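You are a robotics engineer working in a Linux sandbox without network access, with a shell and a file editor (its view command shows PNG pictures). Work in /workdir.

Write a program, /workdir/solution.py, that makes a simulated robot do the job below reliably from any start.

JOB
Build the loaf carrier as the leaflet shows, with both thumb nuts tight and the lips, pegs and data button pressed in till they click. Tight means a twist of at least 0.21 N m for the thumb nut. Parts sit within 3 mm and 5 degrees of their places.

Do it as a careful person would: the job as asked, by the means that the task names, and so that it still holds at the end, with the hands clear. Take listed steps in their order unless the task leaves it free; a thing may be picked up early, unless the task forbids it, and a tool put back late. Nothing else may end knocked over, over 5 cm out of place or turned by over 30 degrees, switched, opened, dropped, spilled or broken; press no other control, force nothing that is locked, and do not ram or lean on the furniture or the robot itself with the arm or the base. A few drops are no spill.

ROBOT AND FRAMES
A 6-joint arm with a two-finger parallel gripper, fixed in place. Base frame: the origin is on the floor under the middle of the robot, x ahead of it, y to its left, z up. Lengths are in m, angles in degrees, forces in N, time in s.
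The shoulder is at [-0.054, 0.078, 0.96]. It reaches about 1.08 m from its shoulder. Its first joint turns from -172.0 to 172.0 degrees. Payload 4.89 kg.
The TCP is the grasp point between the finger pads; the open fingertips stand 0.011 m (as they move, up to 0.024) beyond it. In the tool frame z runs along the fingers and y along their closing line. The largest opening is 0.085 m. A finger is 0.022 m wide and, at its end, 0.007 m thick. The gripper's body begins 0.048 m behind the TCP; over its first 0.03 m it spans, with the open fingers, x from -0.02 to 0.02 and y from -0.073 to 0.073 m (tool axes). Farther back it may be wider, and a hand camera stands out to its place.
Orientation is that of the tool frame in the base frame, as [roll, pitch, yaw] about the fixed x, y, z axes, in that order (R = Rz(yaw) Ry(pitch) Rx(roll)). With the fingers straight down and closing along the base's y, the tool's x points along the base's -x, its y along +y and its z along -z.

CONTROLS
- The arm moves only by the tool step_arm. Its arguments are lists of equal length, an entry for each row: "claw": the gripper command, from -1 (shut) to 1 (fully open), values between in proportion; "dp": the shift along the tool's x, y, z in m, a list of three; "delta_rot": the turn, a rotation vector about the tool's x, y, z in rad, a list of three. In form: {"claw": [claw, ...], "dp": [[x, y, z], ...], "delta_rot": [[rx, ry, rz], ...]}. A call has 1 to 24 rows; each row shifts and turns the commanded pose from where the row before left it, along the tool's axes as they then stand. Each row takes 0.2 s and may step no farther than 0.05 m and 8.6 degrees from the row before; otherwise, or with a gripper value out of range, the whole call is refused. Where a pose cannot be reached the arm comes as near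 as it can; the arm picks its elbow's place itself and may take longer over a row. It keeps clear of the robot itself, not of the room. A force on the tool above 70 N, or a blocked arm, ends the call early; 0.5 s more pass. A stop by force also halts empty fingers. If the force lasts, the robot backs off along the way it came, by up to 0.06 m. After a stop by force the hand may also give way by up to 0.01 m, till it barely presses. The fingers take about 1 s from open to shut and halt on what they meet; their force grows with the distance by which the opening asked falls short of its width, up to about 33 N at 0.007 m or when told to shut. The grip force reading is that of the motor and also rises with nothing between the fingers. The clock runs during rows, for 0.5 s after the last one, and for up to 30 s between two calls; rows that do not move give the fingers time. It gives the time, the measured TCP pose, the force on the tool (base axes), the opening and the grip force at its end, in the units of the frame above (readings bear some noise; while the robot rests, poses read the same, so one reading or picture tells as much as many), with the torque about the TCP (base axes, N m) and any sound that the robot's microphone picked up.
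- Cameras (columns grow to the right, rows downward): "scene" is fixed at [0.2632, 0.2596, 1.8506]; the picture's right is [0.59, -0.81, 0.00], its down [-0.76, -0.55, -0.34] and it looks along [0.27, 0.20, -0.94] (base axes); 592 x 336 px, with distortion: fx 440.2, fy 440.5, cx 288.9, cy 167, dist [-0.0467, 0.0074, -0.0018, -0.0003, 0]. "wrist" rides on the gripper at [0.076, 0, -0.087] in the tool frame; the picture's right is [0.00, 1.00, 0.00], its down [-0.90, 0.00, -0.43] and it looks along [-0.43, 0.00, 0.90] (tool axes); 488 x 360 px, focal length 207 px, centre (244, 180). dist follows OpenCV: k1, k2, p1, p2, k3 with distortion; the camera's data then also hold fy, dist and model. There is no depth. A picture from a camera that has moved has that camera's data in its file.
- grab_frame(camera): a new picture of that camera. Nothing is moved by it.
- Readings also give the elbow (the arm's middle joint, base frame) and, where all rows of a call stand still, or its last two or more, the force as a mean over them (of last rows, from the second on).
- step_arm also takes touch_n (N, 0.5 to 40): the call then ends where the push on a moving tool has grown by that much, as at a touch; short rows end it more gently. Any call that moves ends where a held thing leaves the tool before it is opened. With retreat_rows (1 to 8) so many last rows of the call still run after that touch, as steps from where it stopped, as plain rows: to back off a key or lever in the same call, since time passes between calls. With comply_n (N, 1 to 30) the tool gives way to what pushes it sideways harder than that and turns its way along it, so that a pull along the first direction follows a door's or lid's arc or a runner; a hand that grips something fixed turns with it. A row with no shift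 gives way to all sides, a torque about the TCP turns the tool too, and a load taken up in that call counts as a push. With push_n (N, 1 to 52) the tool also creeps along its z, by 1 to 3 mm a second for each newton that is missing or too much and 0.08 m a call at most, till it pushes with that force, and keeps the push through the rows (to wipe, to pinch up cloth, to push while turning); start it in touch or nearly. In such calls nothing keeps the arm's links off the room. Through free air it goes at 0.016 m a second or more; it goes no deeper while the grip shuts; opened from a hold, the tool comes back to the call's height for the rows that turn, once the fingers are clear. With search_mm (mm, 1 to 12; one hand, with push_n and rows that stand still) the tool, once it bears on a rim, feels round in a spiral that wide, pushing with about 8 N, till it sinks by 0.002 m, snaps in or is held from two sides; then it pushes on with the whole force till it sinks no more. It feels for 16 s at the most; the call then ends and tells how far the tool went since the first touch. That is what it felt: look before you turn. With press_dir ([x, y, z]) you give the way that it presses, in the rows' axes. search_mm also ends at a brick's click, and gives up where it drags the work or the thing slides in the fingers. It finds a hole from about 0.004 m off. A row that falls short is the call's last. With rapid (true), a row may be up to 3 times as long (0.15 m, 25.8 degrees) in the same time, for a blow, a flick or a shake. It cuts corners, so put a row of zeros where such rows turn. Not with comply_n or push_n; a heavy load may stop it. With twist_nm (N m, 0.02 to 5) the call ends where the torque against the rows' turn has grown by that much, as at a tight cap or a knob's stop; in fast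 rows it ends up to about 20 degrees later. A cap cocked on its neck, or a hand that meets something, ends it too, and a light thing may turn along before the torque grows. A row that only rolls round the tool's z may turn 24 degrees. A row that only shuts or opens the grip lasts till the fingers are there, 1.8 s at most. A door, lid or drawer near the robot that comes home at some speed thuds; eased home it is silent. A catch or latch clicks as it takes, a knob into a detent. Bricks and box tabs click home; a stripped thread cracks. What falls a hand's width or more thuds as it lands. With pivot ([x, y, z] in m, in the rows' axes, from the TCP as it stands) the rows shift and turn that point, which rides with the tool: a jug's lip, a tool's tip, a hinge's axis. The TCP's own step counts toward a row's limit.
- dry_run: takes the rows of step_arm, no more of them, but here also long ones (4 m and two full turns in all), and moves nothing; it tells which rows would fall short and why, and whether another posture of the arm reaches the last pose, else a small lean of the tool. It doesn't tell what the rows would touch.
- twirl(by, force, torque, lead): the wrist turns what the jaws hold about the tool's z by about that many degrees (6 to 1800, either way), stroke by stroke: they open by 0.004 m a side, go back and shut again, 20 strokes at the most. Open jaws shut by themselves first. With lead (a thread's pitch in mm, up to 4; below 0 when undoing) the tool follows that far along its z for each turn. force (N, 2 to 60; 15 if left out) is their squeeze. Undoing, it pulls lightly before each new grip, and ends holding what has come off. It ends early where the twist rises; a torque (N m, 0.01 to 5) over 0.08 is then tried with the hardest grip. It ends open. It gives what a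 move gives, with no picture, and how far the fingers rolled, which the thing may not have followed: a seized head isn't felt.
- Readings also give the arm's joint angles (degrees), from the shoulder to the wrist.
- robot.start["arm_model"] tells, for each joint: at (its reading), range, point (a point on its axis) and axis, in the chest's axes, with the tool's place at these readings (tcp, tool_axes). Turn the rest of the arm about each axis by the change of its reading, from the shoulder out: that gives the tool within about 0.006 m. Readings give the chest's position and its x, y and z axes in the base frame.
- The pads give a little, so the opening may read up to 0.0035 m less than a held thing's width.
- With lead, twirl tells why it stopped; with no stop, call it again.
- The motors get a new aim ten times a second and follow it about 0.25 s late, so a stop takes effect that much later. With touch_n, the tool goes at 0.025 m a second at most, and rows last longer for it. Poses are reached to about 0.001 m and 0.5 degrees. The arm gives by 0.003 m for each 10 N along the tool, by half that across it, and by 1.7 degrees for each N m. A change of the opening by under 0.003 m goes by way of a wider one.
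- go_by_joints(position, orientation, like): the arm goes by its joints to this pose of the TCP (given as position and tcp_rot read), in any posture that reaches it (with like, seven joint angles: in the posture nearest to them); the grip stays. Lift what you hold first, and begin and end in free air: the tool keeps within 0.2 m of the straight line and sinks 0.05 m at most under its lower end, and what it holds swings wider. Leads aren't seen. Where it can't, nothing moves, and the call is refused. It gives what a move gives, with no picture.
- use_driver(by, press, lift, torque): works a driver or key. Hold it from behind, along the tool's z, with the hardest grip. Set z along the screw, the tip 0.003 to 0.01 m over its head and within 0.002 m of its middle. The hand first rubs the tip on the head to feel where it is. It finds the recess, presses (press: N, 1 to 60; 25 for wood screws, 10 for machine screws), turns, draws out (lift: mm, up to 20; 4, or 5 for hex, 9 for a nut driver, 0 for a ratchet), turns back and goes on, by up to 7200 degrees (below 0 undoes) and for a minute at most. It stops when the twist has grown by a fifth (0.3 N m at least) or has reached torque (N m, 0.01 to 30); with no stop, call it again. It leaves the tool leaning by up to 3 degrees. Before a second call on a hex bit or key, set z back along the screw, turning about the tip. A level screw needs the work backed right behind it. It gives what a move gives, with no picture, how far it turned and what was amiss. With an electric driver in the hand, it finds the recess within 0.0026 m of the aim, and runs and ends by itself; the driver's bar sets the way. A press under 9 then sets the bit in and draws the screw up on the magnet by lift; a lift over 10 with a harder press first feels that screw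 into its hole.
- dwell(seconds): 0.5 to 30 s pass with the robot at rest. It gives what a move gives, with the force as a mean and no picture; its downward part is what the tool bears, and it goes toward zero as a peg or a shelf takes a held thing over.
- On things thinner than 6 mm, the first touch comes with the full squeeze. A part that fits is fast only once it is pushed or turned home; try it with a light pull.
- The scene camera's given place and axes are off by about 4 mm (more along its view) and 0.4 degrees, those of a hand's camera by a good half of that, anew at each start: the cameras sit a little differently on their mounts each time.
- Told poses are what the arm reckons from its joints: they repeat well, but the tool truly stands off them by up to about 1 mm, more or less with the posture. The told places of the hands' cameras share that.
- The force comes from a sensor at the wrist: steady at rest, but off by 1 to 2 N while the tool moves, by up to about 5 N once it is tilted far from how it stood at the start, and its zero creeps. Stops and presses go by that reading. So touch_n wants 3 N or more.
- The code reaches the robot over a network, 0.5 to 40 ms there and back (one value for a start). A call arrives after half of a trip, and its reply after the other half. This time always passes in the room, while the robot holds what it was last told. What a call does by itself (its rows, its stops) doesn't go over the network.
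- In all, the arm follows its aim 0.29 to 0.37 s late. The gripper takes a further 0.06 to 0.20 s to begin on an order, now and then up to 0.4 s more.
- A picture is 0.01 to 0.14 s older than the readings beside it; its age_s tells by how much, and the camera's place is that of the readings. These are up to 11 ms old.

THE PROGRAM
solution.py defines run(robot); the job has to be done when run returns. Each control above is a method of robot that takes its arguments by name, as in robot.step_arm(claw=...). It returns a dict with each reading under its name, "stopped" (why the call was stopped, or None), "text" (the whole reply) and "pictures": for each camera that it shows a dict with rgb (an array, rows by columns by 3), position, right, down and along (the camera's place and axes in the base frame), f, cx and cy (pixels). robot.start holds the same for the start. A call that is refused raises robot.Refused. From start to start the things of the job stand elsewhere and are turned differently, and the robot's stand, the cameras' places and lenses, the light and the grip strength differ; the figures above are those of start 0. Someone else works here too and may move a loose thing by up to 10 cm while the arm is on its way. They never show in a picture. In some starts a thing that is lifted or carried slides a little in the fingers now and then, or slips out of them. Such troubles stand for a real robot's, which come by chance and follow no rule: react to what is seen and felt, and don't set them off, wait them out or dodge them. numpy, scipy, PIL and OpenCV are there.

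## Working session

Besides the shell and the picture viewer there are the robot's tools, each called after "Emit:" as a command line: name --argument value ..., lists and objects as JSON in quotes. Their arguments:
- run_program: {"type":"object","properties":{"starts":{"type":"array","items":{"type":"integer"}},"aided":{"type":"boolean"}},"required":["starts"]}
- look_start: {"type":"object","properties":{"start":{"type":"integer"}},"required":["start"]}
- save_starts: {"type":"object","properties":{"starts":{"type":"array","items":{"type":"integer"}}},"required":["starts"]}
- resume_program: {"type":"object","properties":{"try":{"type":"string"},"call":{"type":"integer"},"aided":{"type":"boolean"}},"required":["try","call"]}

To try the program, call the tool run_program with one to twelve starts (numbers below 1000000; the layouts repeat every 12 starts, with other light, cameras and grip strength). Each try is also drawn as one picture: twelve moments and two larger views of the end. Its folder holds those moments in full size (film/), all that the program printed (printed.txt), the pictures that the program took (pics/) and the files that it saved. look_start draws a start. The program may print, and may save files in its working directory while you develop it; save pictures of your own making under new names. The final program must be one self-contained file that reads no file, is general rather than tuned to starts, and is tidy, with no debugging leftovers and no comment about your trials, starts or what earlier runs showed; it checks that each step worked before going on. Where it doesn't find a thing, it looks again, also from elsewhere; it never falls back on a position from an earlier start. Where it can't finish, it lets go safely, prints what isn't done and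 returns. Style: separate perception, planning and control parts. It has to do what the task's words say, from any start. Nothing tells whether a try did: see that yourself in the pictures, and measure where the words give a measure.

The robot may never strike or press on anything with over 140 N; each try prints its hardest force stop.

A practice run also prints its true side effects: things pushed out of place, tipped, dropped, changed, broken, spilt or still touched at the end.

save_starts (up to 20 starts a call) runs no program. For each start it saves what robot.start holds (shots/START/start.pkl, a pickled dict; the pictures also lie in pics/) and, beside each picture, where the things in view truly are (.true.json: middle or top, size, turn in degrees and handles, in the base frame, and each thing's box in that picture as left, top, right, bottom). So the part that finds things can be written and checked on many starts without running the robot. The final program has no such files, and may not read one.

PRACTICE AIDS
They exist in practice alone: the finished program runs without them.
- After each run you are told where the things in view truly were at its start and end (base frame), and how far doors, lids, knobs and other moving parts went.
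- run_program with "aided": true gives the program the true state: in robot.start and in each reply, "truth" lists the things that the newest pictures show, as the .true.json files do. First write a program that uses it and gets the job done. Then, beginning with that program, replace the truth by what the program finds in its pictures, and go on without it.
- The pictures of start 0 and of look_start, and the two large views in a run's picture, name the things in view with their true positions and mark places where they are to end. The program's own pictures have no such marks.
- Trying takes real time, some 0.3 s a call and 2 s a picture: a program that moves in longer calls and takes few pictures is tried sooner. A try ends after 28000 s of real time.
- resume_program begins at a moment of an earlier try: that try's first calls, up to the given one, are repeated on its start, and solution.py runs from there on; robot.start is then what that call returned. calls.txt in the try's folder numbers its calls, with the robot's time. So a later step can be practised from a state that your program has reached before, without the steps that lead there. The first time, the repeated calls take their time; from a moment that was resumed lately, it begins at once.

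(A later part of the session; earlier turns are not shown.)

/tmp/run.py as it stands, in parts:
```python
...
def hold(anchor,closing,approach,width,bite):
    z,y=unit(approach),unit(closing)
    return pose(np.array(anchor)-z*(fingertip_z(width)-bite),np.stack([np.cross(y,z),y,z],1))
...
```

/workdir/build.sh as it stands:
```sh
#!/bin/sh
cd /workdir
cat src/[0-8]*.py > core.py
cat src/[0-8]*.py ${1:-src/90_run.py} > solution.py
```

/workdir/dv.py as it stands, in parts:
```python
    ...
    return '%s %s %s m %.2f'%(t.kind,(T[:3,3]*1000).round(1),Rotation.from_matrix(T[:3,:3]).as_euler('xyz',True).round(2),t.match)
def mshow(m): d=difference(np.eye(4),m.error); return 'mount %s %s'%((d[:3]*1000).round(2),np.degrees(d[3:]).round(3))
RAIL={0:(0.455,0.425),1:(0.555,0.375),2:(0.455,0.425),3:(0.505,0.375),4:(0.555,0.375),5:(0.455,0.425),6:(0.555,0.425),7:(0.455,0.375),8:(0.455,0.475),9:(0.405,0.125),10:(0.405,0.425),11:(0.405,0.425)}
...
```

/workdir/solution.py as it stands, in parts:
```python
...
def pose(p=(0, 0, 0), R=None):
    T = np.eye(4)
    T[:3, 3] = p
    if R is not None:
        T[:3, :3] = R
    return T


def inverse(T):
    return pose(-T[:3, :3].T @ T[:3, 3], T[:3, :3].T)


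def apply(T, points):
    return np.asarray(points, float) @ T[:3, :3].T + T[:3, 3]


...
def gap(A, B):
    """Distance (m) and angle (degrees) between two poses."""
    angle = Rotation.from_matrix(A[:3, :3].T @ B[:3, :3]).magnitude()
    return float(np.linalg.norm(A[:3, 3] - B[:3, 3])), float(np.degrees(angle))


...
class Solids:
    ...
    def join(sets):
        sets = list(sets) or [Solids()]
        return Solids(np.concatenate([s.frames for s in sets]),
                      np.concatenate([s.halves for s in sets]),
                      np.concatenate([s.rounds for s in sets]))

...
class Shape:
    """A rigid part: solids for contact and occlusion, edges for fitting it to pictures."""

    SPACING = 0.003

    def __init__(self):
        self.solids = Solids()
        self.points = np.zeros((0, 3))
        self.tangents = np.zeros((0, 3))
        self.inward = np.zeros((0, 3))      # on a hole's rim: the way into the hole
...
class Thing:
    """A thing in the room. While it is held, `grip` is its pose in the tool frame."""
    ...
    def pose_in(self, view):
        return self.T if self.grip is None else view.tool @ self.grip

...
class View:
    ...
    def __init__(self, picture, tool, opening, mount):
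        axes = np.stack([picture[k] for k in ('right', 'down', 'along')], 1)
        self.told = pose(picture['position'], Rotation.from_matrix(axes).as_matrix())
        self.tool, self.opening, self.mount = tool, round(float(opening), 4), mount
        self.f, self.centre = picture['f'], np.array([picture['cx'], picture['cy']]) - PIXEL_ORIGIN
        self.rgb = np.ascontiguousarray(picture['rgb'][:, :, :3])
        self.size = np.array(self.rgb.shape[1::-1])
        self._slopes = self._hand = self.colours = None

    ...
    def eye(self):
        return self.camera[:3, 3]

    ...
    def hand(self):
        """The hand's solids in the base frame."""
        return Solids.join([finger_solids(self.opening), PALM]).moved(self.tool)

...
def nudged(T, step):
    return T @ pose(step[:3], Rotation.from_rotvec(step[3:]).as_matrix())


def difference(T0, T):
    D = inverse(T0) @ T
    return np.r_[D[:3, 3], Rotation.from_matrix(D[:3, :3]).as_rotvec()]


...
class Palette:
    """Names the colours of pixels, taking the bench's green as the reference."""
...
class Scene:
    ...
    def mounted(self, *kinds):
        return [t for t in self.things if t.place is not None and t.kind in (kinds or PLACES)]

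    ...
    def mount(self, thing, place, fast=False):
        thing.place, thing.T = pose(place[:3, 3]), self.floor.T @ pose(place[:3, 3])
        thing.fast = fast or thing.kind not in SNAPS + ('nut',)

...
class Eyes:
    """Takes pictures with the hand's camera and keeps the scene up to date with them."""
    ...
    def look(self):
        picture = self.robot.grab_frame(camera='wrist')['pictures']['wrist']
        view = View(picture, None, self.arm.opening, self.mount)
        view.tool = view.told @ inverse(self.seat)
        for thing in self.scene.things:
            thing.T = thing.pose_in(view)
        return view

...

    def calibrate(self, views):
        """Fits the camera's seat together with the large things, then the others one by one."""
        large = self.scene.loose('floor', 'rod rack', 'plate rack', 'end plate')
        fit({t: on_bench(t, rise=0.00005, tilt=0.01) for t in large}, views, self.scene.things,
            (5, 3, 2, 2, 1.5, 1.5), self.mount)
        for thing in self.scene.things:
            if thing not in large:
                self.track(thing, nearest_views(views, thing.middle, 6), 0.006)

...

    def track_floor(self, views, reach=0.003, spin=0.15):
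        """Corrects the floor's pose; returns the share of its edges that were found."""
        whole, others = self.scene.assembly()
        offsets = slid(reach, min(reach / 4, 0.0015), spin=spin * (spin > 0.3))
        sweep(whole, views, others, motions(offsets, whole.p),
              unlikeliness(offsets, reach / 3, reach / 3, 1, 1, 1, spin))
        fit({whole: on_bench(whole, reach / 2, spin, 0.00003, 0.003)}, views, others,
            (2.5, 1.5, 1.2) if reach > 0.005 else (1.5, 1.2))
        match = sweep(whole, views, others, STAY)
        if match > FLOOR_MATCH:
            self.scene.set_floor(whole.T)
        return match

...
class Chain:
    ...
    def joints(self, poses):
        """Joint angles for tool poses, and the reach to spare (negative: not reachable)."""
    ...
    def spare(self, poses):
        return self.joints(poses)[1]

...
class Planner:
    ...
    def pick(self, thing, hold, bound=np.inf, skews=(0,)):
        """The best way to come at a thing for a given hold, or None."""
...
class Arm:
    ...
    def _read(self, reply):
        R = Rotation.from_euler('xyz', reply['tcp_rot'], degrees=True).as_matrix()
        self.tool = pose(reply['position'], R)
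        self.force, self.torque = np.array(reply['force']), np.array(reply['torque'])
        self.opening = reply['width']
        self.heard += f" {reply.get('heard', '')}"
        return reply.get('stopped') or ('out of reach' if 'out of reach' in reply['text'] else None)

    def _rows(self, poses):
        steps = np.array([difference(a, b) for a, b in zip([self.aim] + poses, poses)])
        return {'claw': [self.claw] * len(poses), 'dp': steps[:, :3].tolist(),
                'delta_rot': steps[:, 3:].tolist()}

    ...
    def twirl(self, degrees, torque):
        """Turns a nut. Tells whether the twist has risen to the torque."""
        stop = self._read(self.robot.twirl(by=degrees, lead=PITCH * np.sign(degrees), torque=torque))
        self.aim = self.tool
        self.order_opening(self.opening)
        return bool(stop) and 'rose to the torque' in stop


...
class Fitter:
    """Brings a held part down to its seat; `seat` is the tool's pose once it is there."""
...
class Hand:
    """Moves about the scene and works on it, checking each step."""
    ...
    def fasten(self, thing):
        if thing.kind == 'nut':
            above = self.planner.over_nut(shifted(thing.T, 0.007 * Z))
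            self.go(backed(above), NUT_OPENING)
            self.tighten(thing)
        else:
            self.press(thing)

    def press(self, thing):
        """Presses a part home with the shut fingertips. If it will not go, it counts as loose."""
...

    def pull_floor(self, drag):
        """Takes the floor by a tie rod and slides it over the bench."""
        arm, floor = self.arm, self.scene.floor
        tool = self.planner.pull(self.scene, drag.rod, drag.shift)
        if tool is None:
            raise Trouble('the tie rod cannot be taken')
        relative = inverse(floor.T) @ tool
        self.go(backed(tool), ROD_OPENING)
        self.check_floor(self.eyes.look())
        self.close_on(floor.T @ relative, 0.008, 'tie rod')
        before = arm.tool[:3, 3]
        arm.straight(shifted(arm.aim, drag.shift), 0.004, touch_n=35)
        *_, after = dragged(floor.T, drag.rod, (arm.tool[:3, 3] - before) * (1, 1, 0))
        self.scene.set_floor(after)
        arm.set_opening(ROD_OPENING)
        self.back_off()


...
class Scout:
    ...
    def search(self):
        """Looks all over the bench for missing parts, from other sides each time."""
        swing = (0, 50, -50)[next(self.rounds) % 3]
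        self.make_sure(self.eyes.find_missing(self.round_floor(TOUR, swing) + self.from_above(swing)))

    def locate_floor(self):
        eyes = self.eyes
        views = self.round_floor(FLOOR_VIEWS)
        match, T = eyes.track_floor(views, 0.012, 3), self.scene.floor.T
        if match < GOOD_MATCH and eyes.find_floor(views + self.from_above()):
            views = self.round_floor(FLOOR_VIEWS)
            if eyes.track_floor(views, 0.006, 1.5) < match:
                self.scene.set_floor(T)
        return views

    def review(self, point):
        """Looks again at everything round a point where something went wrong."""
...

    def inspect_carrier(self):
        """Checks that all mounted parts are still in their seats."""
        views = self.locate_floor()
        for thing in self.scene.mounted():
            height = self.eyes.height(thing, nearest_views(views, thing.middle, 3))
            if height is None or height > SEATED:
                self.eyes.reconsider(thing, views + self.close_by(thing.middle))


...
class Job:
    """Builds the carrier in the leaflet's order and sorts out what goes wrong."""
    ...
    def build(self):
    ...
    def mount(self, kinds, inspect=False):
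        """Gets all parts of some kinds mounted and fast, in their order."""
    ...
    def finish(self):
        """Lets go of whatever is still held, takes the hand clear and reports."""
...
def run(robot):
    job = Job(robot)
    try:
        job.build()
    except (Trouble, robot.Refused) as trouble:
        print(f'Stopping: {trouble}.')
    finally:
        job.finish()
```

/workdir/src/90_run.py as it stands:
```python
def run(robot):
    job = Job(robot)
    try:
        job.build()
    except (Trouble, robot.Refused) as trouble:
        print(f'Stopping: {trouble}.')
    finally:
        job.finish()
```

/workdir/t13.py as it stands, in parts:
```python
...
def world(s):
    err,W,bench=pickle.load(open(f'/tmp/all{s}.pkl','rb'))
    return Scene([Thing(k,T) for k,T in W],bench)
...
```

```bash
        for thing in free:
""","""        things = sorted(self.scene.loose(kind), key=lambda t: (len(t.failed), rank(t), self._far(t.p)))
        for thing in self.scene.loose(*PLACES):
            if inside_rim(self.scene.floor, thing.middle[:2]) > -0.003 and thing.middle[2] > LOW:
                move = thing.kind == kind and self._mounting(thing, site) or self.parking(thing)
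                if move:
                    return move
        for thing in things:
""")
sub(f,"""            move = None if kind == 'nut' and rank(thing) else self.planner.move(thing, site, MAX_LEAN[kind])
""","""            move = self._mounting(thing, site)
""")
sub(f,"""    def _small(self, without):""","""    def _mounting(self, thing, site):
        if self.burdens(thing) or (thing.kind == 'nut' and rank(thing)):
            return None
        return self.planner.move(thing, site, MAX_LEAN[thing.kind])

    def _far(self, point):
        return np.linalg.norm((point - self.chain.base)[:2])

    def _small(self, without):""")
sub(f,"""        near = [T for T in slots if self._upright_reach(apply(rack.T @ T, (0, 0, 0.12))) > 0.01]
""","""        near = [T for T in slots if self._far(apply(rack.T, T[:3, 3])) < max(0.88, self._far(thing.p) - 0.09)]
""")
sub(f,"np.add(p, (0, 0, 0.04))","np.add(p, (0, 0, 0.03 + BACK_OFF))")
sub(f,"if min(now) > 0.008:","if min(now) > 0.006:")
sub(f,"max(0.018 - min(","max(0.013 - min(")
sub(f,"def free_spots(self, thing, count=4):","def free_spots(self, thing, least=0.02):")
sub(f,"if room[i] > 0.02 and all(np.linalg.norm(points[i] - s) > 0.06 for s in spots):","if room[i] > least and len(spots) < 4 and all(np.linalg.norm(points[i] - s) > 0.06\n                                                          for s in spots):")
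sub(f,"        return spots[:count]\n","""        return spots

    def emptiest_spot(self, thing):
        return next(iter(self.free_spots(thing, -1.0)), thing.middle[:2])
""")
# eyes
f='src/45_scene.py'
sub(f,"""        view.tool = view.told @ inverse(self.seat)
        return view""","""        view.tool = view.told @ inverse(self.seat)
        for thing in self.scene.things:
            thing.T = thing.pose_in(view)
        return view""")
a=open(f).read(); i=a.index("    def find_parts(self"); j=a.index("    def find_floor(")
a=a[:i]+'''    def find_missing(self, views, least=POOR_MATCH):
        """Adds as many of the missing parts as the views show, and returns them."""
        scene, known = self.scene, len(self.scene.things)
        finder = Finder(self.palette, views, scene.things)
        low, high = scene.bench.min(axis=0)[0] - 0.03, scene.bench.max(axis=0)[0] + 0.03
        for kind in PLACES:
            self._find_standing(kind, views)
            if scene.missing(kind):
                overview = finder.overview(low, high, 0.003)
                found = finder.parts(kind, scene.missing(kind), overview, scene.bench)
                scene.things += [t for t in found if t.match > least]
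        return scene.things[known:]

    def _find_standing(self, kind, views):
        """Adds missing parts that stand in a rack or in a free place of the carrier."""
        scene = self.scene
        rack, slots = scene.free_slots(kind)
        places = [(rack, T) for T in slots]
        if all(not scene.free_places(k) for k in itertools.takewhile(lambda k: k != kind, PLACES)):
            places += [(scene.floor, T) for T in scene.free_places(kind)]
        for base, T in places:
            thing = Thing(kind, base.T @ T)
            near = nearest_views(views, thing.middle, 4)
            height = self.height(thing, near) if scene.missing(kind) and near else None
            if height is not None and thing.match > GOOD_MATCH:
                scene.things.append(thing)
                if base is scene.floor:
                    scene.mount(thing, T)
                    thing.fast &= height < SEATED

    def reconsider(self, thing, views):
        """Checks a part against some views. It is found anew if it has moved a little,
        and struck off if it is not there."""
        scene, near = self.scene, nearest_views(views, thing.middle, 4)
        if not near:
            return
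        if thing.place is not None:
            height = self.height(thing, near)
            if height is None:
                scene.things.remove(thing)
            elif height > SEATED:
                thing.fast = False
        elif self.track(thing, near) < FINE_MATCH + 0.05:
            scene.things.remove(thing)
            found = Finder(self.palette, views, scene.things).identify(thing.kind, thing.middle[:2])
            if found and found.match > thing.match + 0.03:
                thing.T, thing.match, thing.failed = found.T, found.match, set()
            if thing.match > POOR_MATCH:
                scene.things.append(thing)

'''+a[j:]
a=a.replace("""        offsets = grid((0.0025, 0.0005), (0, 1), (0.0005, 0.0005), (0, 1),""","""        offsets = grid((0.0025, 0.0005), (0, 1), (0, 1), (0, 1),""")
a=a.replace("\n\nFLOOR_MATCH = 0.3\n","").replace("PINCH = np.array","FLOOR_MATCH = 0.3\nSEATED = 0.002\nPINCH = np.array")
open(f,'w').write(a.rstrip('\n')+'\n\n\n')
sub('src/75_hand.py',"SEATED = 0.002\n","")
sub(f,"        self.things, self.bench = list(things), bench","        self.things, self.bench = list(things), bench")
EOF
./build.sh; (python t13.py 12 13 14 15 16 17 > /tmp/o1 2>&1 &  python t13.py 18 19 20 21 22 23 > /tmp/o2 2>&1; wait); cat /tmp/o1 /tmp/o2 | sed 's/rod c0.[0-9] l0 | //g'
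```

```text
12 4s lip c0.6 l0 | lip c0.2 l0 | lip c1.8 l0 | DRAG [-25. -10.  -0.] c[0.019 3.154] spare [0.014 0.2  ] | h0.03 l30 | div c0.1 l0 | div c0.6 l15 | end c0.5 l25 | end c3.6 l55 | rai c4.0 l0 | nut c0.0 l0 | nut c0.9 l0 | but c0.9 l7 | peg c0.0 l0 | peg c1.8 l7
13 11s lip c0.2 l0 | lip c3.1 l7 | lip>bench c9.1 l35 | lip c0.2 l0 | DRAG [-80. -15.  -0.] c[ 0.048 10.57 ] spare [0.014 0.128] | h0.03 l30 | early | NOPARK | div c0.1 l0 | div c0.6 l15 | end c0.7 l35 | end c4.8 l55 | rai c0.3 l0 | nut c0.0 l0 | nut c1.0 l0 | but c0.8 l0 | peg c0.0 l0 | peg>bench c7.5 l90 | peg c7.4 l45
14 7s lip c5.1 l0 | lip c6.7 l35 | lip>bench c11.5 l25 | lip c0.2 l0 | DRAG [-11.  -4.  -0.] c[0.008 1.339] spare [0.013 0.209] | h0.03 l30 | div c0.1 l0 | div c0.6 l15 | end c0.5 l25 | end c3.6 l55 | rai c0.2 l0 | nut c0.0 l0 | nut c1.5 l0 | but c0.0 l0 | peg c0.3 l0 | peg c0.0 l0
15 3s lip c0.1 l0 | lip c0.2 l0 | lip c1.2 l0 | DRAG [-11.  -4.   0.] c[0.008 1.339] spare [0.014 0.165] | h0.03 l30 | div c0.1 l0 | div c0.4 l7 | end c0.5 l25 | end c1.4 l45 | rai c0.2 l0 | nut c0.0 l0 | nut c1.0 l0 | but c0.0 l0 | peg c0.0 l0 | peg c0.0 l0
16 4s lip c0.3 l0 | lip c3.0 l0 | lip c0.1 l0 | DRAG [-47. -27.  -0.] c[0.041 5.636] spare [0.013 0.143] | h0.03 l30 | div c0.1 l0 | div c0.6 l15 | end c0.7 l35 | end c4.8 l55 | rai c0.3 l0 | nut c0.0 l0 | nut c1.0 l0 | but c0.0 l0 | peg c0.0 l0 | peg c0.0 l0
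17 4s lip c0.2 l0 | lip c0.2 l0 | lip c0.2 l0 | DRAG [-44. -15.  -0.] c[0.032 5.472] spare [0.014 0.204] | h0.03 l30 | div c0.1 l0 | div c0.6 l15 | end c0.5 l25 | end c3.4 l55 | rai c0.2 l0 | nut c0.0 l0 | nut c0.9 l0 | but c0.0 l0 | peg c1.7 l7 | peg c0.1 l0
18 5s lip c1.3 l0 | lip c0.8 l7 | lip c11.6 l35 | DRAG [-80. -16.  -0.] c[ 0.048 10.57 ] spare [0.014 0.128] | h0.03 l30 | div c0.4 l7 | div c0.9 l35 | end c1.6 l55 | end>plate rack c11.3 l55 | end c0.5 l25 | rai c0.3 l0 | nut c0.3 l0 | nut>bench c0.6 l7 | nut c1.0 l0 | but c0.0 l0 | peg c0.0 l0 | peg c0.0 l0
19 3s lip c0.1 l0 | lip c2.0 l0 | lip c0.2 l0 | div c0.1 l0 | div c0.1 l0 | end c0.2 l7 | end c0.7 l35 | rai c0.2 l0 | nut c0.7 l0 | nut c5.0 l0 | but c0.3 l0 | peg c0.0 l0 | peg c0.0 l0
20 6s lip c1.9 l0 | lip c0.2 l0 | nut>bench c0.0 l0 | lip c0.3 l0 | DRAG [-46. -29.  -0.] c[0.041 5.636] spare [0.014 0.204] | h0.03 l30 | early | nut>bench c10.5 l150 | div c0.1 l0 | div c1.1 l45 | end c0.9 l45 | end>plate rack c8.8 l55 | end c0.6 l25 | rai c0.2 l0 | nut c0.0 l0 | nut>bench c1.6 l25 | nut c1.0 l0 | but c0.0 l0 | peg c0.0 l0 | peg c0.3 l0
21 19s lip c1.9 l0 | lip c2.5 l7 | lip c5.3 l25 | early | NOPARK | early | peg>rod rack c7.7 l70 | div c0.1 l0 | div c0.1 l0 | end c0.1 l0 | end c0.1 l0 | rai c0.3 l0 | nut c0.0 l0 | nut>bench c0.9 l7 | nut c0.0 l0 | but c0.3 l0 | peg c0.0 l0 | peg c0.0 l0
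22 4s lip c3.3 l0 | lip c0.1 l0 | lip c4.1 l0 | div c0.1 l0 | div c0.4 l7 | end c0.3 l15 | end c1.1 l45 | rai c0.2 l0 | nut c0.0 l0 | nut>bench c0.1 l0 | nut c0.0 l0 | but c0.0 l0 | peg c2.7 l7 | peg c0.0 l0
23 3s lip c0.2 l0 | lip c0.2 l0 | nut>bench c0.0 l0 | lip c0.3 l0 | div c0.1 l0 | div c0.4 l0 | end c0.4 l15 | end c3.9 l45 | rai c0.2 l0 | nut c0.0 l0 | nut c0.0 l0 | but c0.4 l7 | peg c0.0 l0 | peg c0.1 l0
```

```bash
cd /workdir; python -c "
import json,glob
d=json.load(open(glob.glob('shots/0/pics/*scene.true.json')[0]))
print(str(d)[:900])"; cat > devrun.py <<'EOF'
import time as _time, traceback as _tb
np.set_printoptions(suppress=True, linewidth=220)
class Logged:
    def __init__(s, r): s.r, s.start, s.Refused, s.n, s.truth, s.t = r, r.start, r.Refused, 0, r.start.get('truth'), 0
    def __getattr__(s, name):
        def call(**k):
            r = getattr(s.r, name)(**k); s.n += 1
            if r.get('truth') and name == 'grab_frame': s.truth = r['truth']
            if name == 'grab_frame': print('  #%d pic' % s.n); return r
            s.t = r['t']
            opt = ' '.join('%s=%s' % (a, round(b, 3)) for a, b in k.items() if a not in ('claw', 'dp', 'delta_rot'))
            st = (r['stopped'] or '').replace("the force on the tool changed by as much as was asked; the commanded pose now lies on the row's line, as far along as the tool got", 'touch')
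            ex = ' '.join('%s=%s' % (a, r[a]) for a in ('heard', 'fingers rolled', 'strokes') if a in r)
            if 'out of reach' in r['text']: ex += ' ' + [l for l in r['text'].split('\n') if 'out of reach' in l][0][:200]
            print('  #%d t%.0f %s%s %s %s %s F%s T%s w%.1f %s %s' % (s.n, r['t'], name[:5], len(k.get('dp', '')), opt, (np.array(r['position']) * 1000).round(1), r['tcp_rot'], r['force'], r['torque'], r['width'] * 1000, st, ex))
            return r
        return call
def _show(t):
    T = t.T if t.grip is None else t.grip
    import warnings; warnings.simplefilter('ignore')
    return '%s%s %s %s m%.2f' % (t.kind, '' if t.grip is None else '(hand)', (T[:3, 3] * 1000).round(1), Rotation.from_matrix(T[:3, :3]).as_euler('xyz', True).round(1), t.match)
def _truth(R, t):
    if not R.truth: return ''
    name = {'nut': 'thumb nut'}.get(t.kind, t.kind)
    L = [e for e in R.truth if name in e['name']]
    if not L: return ' TRUE none'
    mid = t.middle if t.kind != 'floor' else apply(t.T, (0, 0, 0.0625))
    key = lambda e: np.array(e.get('middle', e.get('top')))
    e = min(L, key=lambda e: np.linalg.norm(key(e) - mid))
    return ' TRUE-believed %s turn %s' % (((key(e) - mid) * 1000).round(1), e.get('turn', e.get('turn_deg')))
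def _patch(cls, name, before=None, after=None):
    f = getattr(cls, name)
    def g(self, *a, **k):
        if before: print(before(self, *a, **k))
        t0 = _time.process_time(); r = f(self, *a, **k); dt = _time.process_time() - t0
        if after: print(after(r, self, *a, **k) + (' (%.1fs)' % dt if dt > 1.5 else ''))
        return r
    setattr(cls, name, g)
def instrument(R):
    _patch(Eyes, 'track', None, lambda r, e, t, *a: ' track ' + _show(t) + _truth(R, t))
    _patch(Eyes, 'track_floor', None, lambda r, e, *a: ' floor %.2f %s' % (r, _show(e.scene.floor)) + _truth(R, e.scene.floor))
    def ih(r, e, t, v):
        t.T = t.pose_in(v[-1]); return ' hand slid=%s %s' % (r, _show(t)) + _truth(R, t)
    _patch(Eyes, 'in_hand', lambda e, t, v: ' was ' + _show(t), ih)
    _patch(Eyes, 'height', None, lambda r, e, t, v: ' height %s %s' % (None if r is None else round(r * 1000, 1), _show(t)) + _truth(R, t))
    _patch(Eyes, 'reconsider', None, lambda r, e, t, v: ' reconsidered %s %s' % (t in e.scene.things, _show(t)) + _truth(R, t))
    _patch(Eyes, 'find_missing', None, lambda r, e, *a: ' found ' + ' | '.join(map(_show, r)))
    _patch(Eyes, 'calibrate', None, lambda r, e, v: ' mount %s' % (difference(np.eye(4), e.mount.error) * 1000).round(1))
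    _patch(Hand, 'carry', lambda h, m: '== t%.0f #%d CARRY %s -> %s cost %.1f lean %.0f open %.0f' % (R.t, R.n, _show(m.thing), m.site.base.kind if m.site.base else 'bench', m.cost, m.hold.lean, m.pick.opening * 1000))
    for n in ('press', 'tighten'): _patch(Hand, n, lambda h, t, n=n: '== t%.0f #%d %s %s' % (R.t, R.n, n.upper(), _show(t)))
    _patch(Hand, 'pull_floor', lambda h, d: '== t%.0f #%d PULL %s' % (R.t, R.n, (d.shift * 1000).round()))
    _patch(Scout, 'review', lambda h, p: '== t%.0f #%d REVIEW %s' % (R.t, R.n, (np.array(p) * 1000).round()))
    for n in ('search', 'inspect_carrier', 'locate_floor'): _patch(Scout, n, lambda h, n=n: '== t%.0f #%d %s' % (R.t, R.n, n.upper()))
    _patch(Fitter, 'lower', None, lambda r, f, *a: ' left %.1f' % (f.height * 1000))
    _patch(Fitter, 'roll_on', None, lambda r, f, *a: ' rolled %.1f' % (f.height * 1000))
    _patch(Fitter, 'line_up', None, lambda r, f, T: ' lined %s %.2f' % (((T - f.arm.tool)[:3, 3] * 1000).round(1), gap(T, f.arm.tool)[1]))
def run(robot):
    R = Logged(robot); instrument(R)
    job = Job(R)
    try:
        job.build()
    except (Trouble, robot.Refused) as trouble:
        print(f'Stopping: {trouble}.')
    except Exception:
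        print(_tb.format_exc())
    job.finish()
    print('END t%.0f calls %d' % (R.t, R.n))
EOF
cat > fake.py <<'EOF'
# kinematic stand-in for the robot, to catch plain coding errors
import sys,pickle,glob,numpy as np
import solution as S
from solution import *
s=int(sys.argv[1]); start=pickle.load(open('shots/%d/start.pkl'%(s%12),'rb'))
err,W,bench=pickle.load(open(f'/tmp/all{s}.pkl','rb'))
class Fake:
    class Refused(Exception): pass
    def __init__(f):
        f.start=start; f.T=pose(start['position'],Rotation.from_euler('xyz',start['tcp_rot'],degrees=True).as_matrix()); f.t=0; f.w=0.085; f.pic=start['pictures']['wrist']
        p=f.pic; f.seat=inverse(f.T)@pose(p['position'],Rotation.from_matrix(np.stack([p[k] for k in ('right','down','along')],1)).as_matrix()); f.width=0; f.heard=''
    def reply(f,stop=None):
        return dict(t=f.t,position=f.T[:3,3].tolist(),tcp_rot=Rotation.from_matrix(f.T[:3,:3]).as_euler('xyz',True).round(2).tolist(),force=[0,0,0],torque=[0,0,0],width=f.w,stopped=stop,text='',heard='snap')
    def step_arm(f,claw,dp,delta_rot,**k):
        assert 1<=len(dp)<=24
        for d,r in zip(dp,delta_rot):
            assert np.linalg.norm(d)<=0.05 and np.degrees(np.linalg.norm(r))<=8.6,(d,r)
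            f.T=nudged(f.T,np.r_[d,r]); f.t+=0.2
            if job.planner.chain.spare(f.T)[0]<0: print('UNREACHABLE',job.planner.chain.joints(f.T))
        f.t+=0.5; f.w=f.width if claw[-1]==-1 else (claw[-1]+1)/2*0.085
        if job.hand.load and 'touch_n' in k and f.T[2,3]<f.floor: f.T[2,3]=f.floor; return f.reply("touch on the row's line")
        return f.reply()
    def twirl(f,**k): f.t+=60; f.w=0.047; return f.reply('rose to the torque')
    def grab_frame(f,camera):
        C=f.T@f.seat; return {'pictures':{'wrist':dict(f.pic,position=C[:3,3],right=C[:3,0],down=C[:3,1],along=C[:3,2])}}
F=Fake()
def frozen(name,ret):
    real=getattr(Eyes,name)
    def g(e,*a):
        things=list(e.scene.things); st=[(t.T,t.grip,t.fast) for t in things]
        if REAL: real(e,*a)
        e.scene.things[:]=things
        for t,(T,gr,fa) in zip(things,st): t.T,t.grip,t.fast,t.match=T,gr,fa,0.8
        return ret
    setattr(Eyes,name,g)
REAL=len(sys.argv)>2
for n,r in dict(track=0.8,track_floor=0.8,height=0.0,in_hand=False,reconsider=None,calibrate=None).items(): frozen(n,r)
def ff(e,views): e.palette=Palette(views); e.scene.bench=bench; e.scene.things+=[Thing(k,T) for k,T in W]; return []
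Eyes.find_fixtures=ff
co=Hand.close_on
def close_on(h,tool,width,*a): F.width=width; return co(h,tool,width,*a)
Hand.close_on=close_on
fi=Fitter.__init__
def init(f,arm,thing,seat,entry): F.floor=seat[2,3]; fi(f,arm,thing,seat,entry)
Fitter.__init__=init
R=Logged(F); instrument(R); job=Job(R); job.build(); job.scout.review(np.array((0.6,0.3,0.8))); job.scout.search(); job.hand.press(job.scene.mounted('peg')[0]); job.hand.fasten(job.scene.mounted('nut')[0]); job.finish()
EOF
./build.sh devrun.py; python fake.py 12 real > /tmp/f12 2>&1; grep -v "^  #\|^ " /tmp/f12 | cut -c1-200 | tail -50; tail -8 /tmp/f12 | cut -c1-200; grep -c "s)" /tmp/f12
```

```text
{'time_s': 0.0, 'things': [{'name': 'carrier floor', 'centre': [0.656, 0.44, 0.819], 'size': [0.408, 0.132, 0.157], 'yaw': -89.0, 'tilt': 0, 'foot_top_z': [0.74, 0.897], 'box': [244, 81, 407, 223]}, {'name': 'end plate', 'centre': [0.66, 0.81, 0.802], 'size': [0.016, 0.132, 0.116], 'yaw': -90.0, 'tilt': 0, 'foot_top_z': [0.744, 0.86], 'box': [190, 48, 228, 105]}, {'name': 'divider', 'centre': [0.49, 0.81, 0.787], 'size': [0.01, 0.08, 0.085], 'yaw': -90.0, 'tilt': 0, 'foot_top_z': [0.745, 0.83], 'box': [155, 110, 183, 143]}, {'name': 'end plate', 'centre': [0.66, 0.73, 0.802], 'size': [0.016, 0.132, 0.116], 'yaw': -90.0, 'tilt': 0, 'foot_top_z': [0.744, 0.86], 'box': [214, 63, 250, 121]}, {'name': 'divider', 'centre': [0.49, 0.73, 0.787], 'size': [0.01, 0.08, 0.085], 'yaw': -90.0, 'tilt': 0, 'foot_top_z': [0.745, 0.83], 'box': [179, 125, 206, 159]}, {'name': 'fence rod', 'centre': [0.615,
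== t63 #36 CARRY lip [519.8 298.5 739.7] [  0.    0.  -15.5] m0.80 -> floor cost 0.6 lean 0 open 24
== t83 #50 CARRY lip [398.5 694.2 740.1] [0.  0.  3.4] m0.80 -> floor cost 0.2 lean 0 open 30
== t101 #64 CARRY lip [485.6 655.2 739.9] [ -0.    0.  -88.1] m0.80 -> floor cost 1.8 lean 0 open 30
== t120 #78 PULL [-25. -10.  -0.]
== t132 #86 LOCATE_FLOOR
== t140 #92 CARRY divider [489.8 729.8 755.8] [ 0.  -0.  -0.1] m0.80 -> floor cost 0.1 lean 0 open 26
== t159 #106 CARRY divider [489.4 809.9 755.9] [ 0.  -0.   0.4] m0.80 -> floor cost 0.6 lean 15 open 26
== t186 #122 CARRY end plate [659.  729.9 743.9] [ 0.  -0.   0.1] m0.80 -> floor cost 0.5 lean 25 open 32
== t214 #138 CARRY end plate [659.  809.7 744. ] [-0.  -0.   0.2] m0.80 -> floor cost 3.6 lean 55 open 32
== t242 #154 CARRY rod [614.5  22.  756. ] [-0. -0.  0.] m0.80 -> floor cost 0.0 lean 0 open 28
== t264 #169 CARRY rod [614.9  79.9 756. ] [-0. -0.  0.] m0.80 -> floor cost 0.0 lean 0 open 28
== t285 #183 CARRY rod [614.9 138.  756. ] [-0.  0.  0.] m0.80 -> floor cost 0.0 lean 0 open 28
== t304 #197 CARRY rod [674.7  22.1 756. ] [-0.  0.  0.] m0.80 -> floor cost 0.0 lean 0 open 28
== t324 #211 CARRY rod [674.8  80.1 756. ] [-0.  0.  0.] m0.80 -> floor cost 0.1 lean 0 open 28
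== t344 #225 CARRY rod [674.8 138.3 756. ] [0. 0. 0.] m0.80 -> floor cost 0.1 lean 0 open 28
== t364 #239 INSPECT_CARRIER
== t364 #239 LOCATE_FLOOR
== t373 #245 CARRY rail [454.7 425.  751.9] [0. 0. 0.] m0.80 -> floor cost 4.0 lean 0 open 56
== t398 #267 CARRY nut [418.6 414.9 739.3] [ 0.  -0.   2.3] m0.80 -> floor cost 0.0 lean 0 open 48
== t418 #280 TIGHTEN nut [700.6 235.6 880.3] [ 0.  -0.   3.9] m0.80
== t482 #286 CARRY nut [729.6 139.  739.3] [-0.  -0.   0.2] m0.80 -> floor cost 0.9 lean 0 open 48
== t503 #299 TIGHTEN nut [674.2 626.7 880.3] [ 0.  -0.   3.9] m0.80
== t566 #305 CARRY button [765.3 263.3 747.3] [-0.  -0.   0.1] m0.80 -> floor cost 0.9 lean 7 open 40
== t591 #321 CARRY peg [634.6 -78.2 747.1] [ 0.  0. -0.] m0.80 -> floor cost 0.0 lean 0 open 36
== t612 #336 CARRY peg [608.7 197.7 747. ] [-0.  0.  0.] m0.80 -> floor cost 1.8 lean 7 open 36
== t631 #350 INSPECT_CARRIER
== t631 #350 LOCATE_FLOOR
== t639 #356 REVIEW [600. 300. 800.]
== t639 #356 LOCATE_FLOOR
== t655 #368 SEARCH
== t720 #402 PRESS peg [683.  495.  880.3] [ 0.  -0.   3.9] m0.80
== t735 #407 TIGHTEN nut [700.6 235.6 880.3] [ 0.  -0.   3.9] m0.80
The loaf carrier is built.
  #411 t739 step_2  [700.5 235.6 910.8] [-180.0, 0.0, -159.81] F[0, 0, 0] T[0, 0, 0] w48.0  heard=snap
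  #412 t799 twirl0 by=1800 lead=1.25 torque=0.3 [700.5 235.6 910.8] [-180.0, 0.0, -159.81] F[0, 0, 0] T[0, 0, 0] w47.0 rose to the torque heard=snap
  #413 pic
 floor 0.80 floor [641.5 428.  756.3] [ 0.  -0.   3.9] m0.80
 height 0.0 nut [700.6 235.6 880.3] [ 0.  -0.   3.9] m0.80
  #414 t801 step_6  [700.5 235.6 955.8] [-180.0, 0.0, -161.51] F[0, 0, 0] T[0, 0, 0] w47.0  heard=snap
  #415 t804 step_17  [ 700.5  235.6 1150. ] [-180.0, 0.0, -161.51] F[0, 0, 0] T[0, 0, 0] w47.0  heard=snap
The loaf carrier is built.
4
```

```bash
cd /workdir; python - <<'EOF'
s=open('devrun.py').read()
s=s.replace("key = lambda e: np.array(e.get('middle', e.get('top')))","key = lambda e: np.array(e['centre'])")
s=s.replace("""turn %s' % (((key(e) - mid) * 1000).round(1), e.get('turn', e.get('turn_deg')))""","""yaw %s tilt %s' % (((key(e) - mid) * 1000).round(1), e.get('yaw'), e.get('tilt'))""")
s=s.replace("    L = [e for e in R.truth if name in e['name']]","    L = [e for e in (R.truth['things'] if isinstance(R.truth, dict) else R.truth) if name in e.get('name', '') and 'centre' in e]")
open('devrun.py','w').write(s)
EOF
./build.sh devrun.py; python -c "
import json,glob
d=json.load(open(glob.glob('shots/0/pics/*scene.true.json')[0]))
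print([(t['name'],t['centre']) for t in d['things']])"
```

```text
[('carrier floor', [0.656, 0.44, 0.819]), ('end plate', [0.66, 0.81, 0.802]), ('divider', [0.49, 0.81, 0.787]), ('end plate', [0.66, 0.73, 0.802]), ('divider', [0.49, 0.73, 0.787]), ('fence rod', [0.615, 0.138, 0.814]), ('fence rod', [0.615, 0.08, 0.814]), ('fence rod', [0.615, 0.022, 0.814]), ('fence rod', [0.675, 0.138, 0.814]), ('fence rod', [0.675, 0.08, 0.814]), ('fence rod', [0.675, 0.022, 0.814]), ('top rail', [0.455, 0.425, 0.756]), ('lip strip', [0.399, 0.695, 0.748]), ('lip strip', [0.486, 0.655, 0.748]), ('lip strip', [0.52, 0.299, 0.748]), ('thumb nut', [0.419, 0.415, 0.749])]
```

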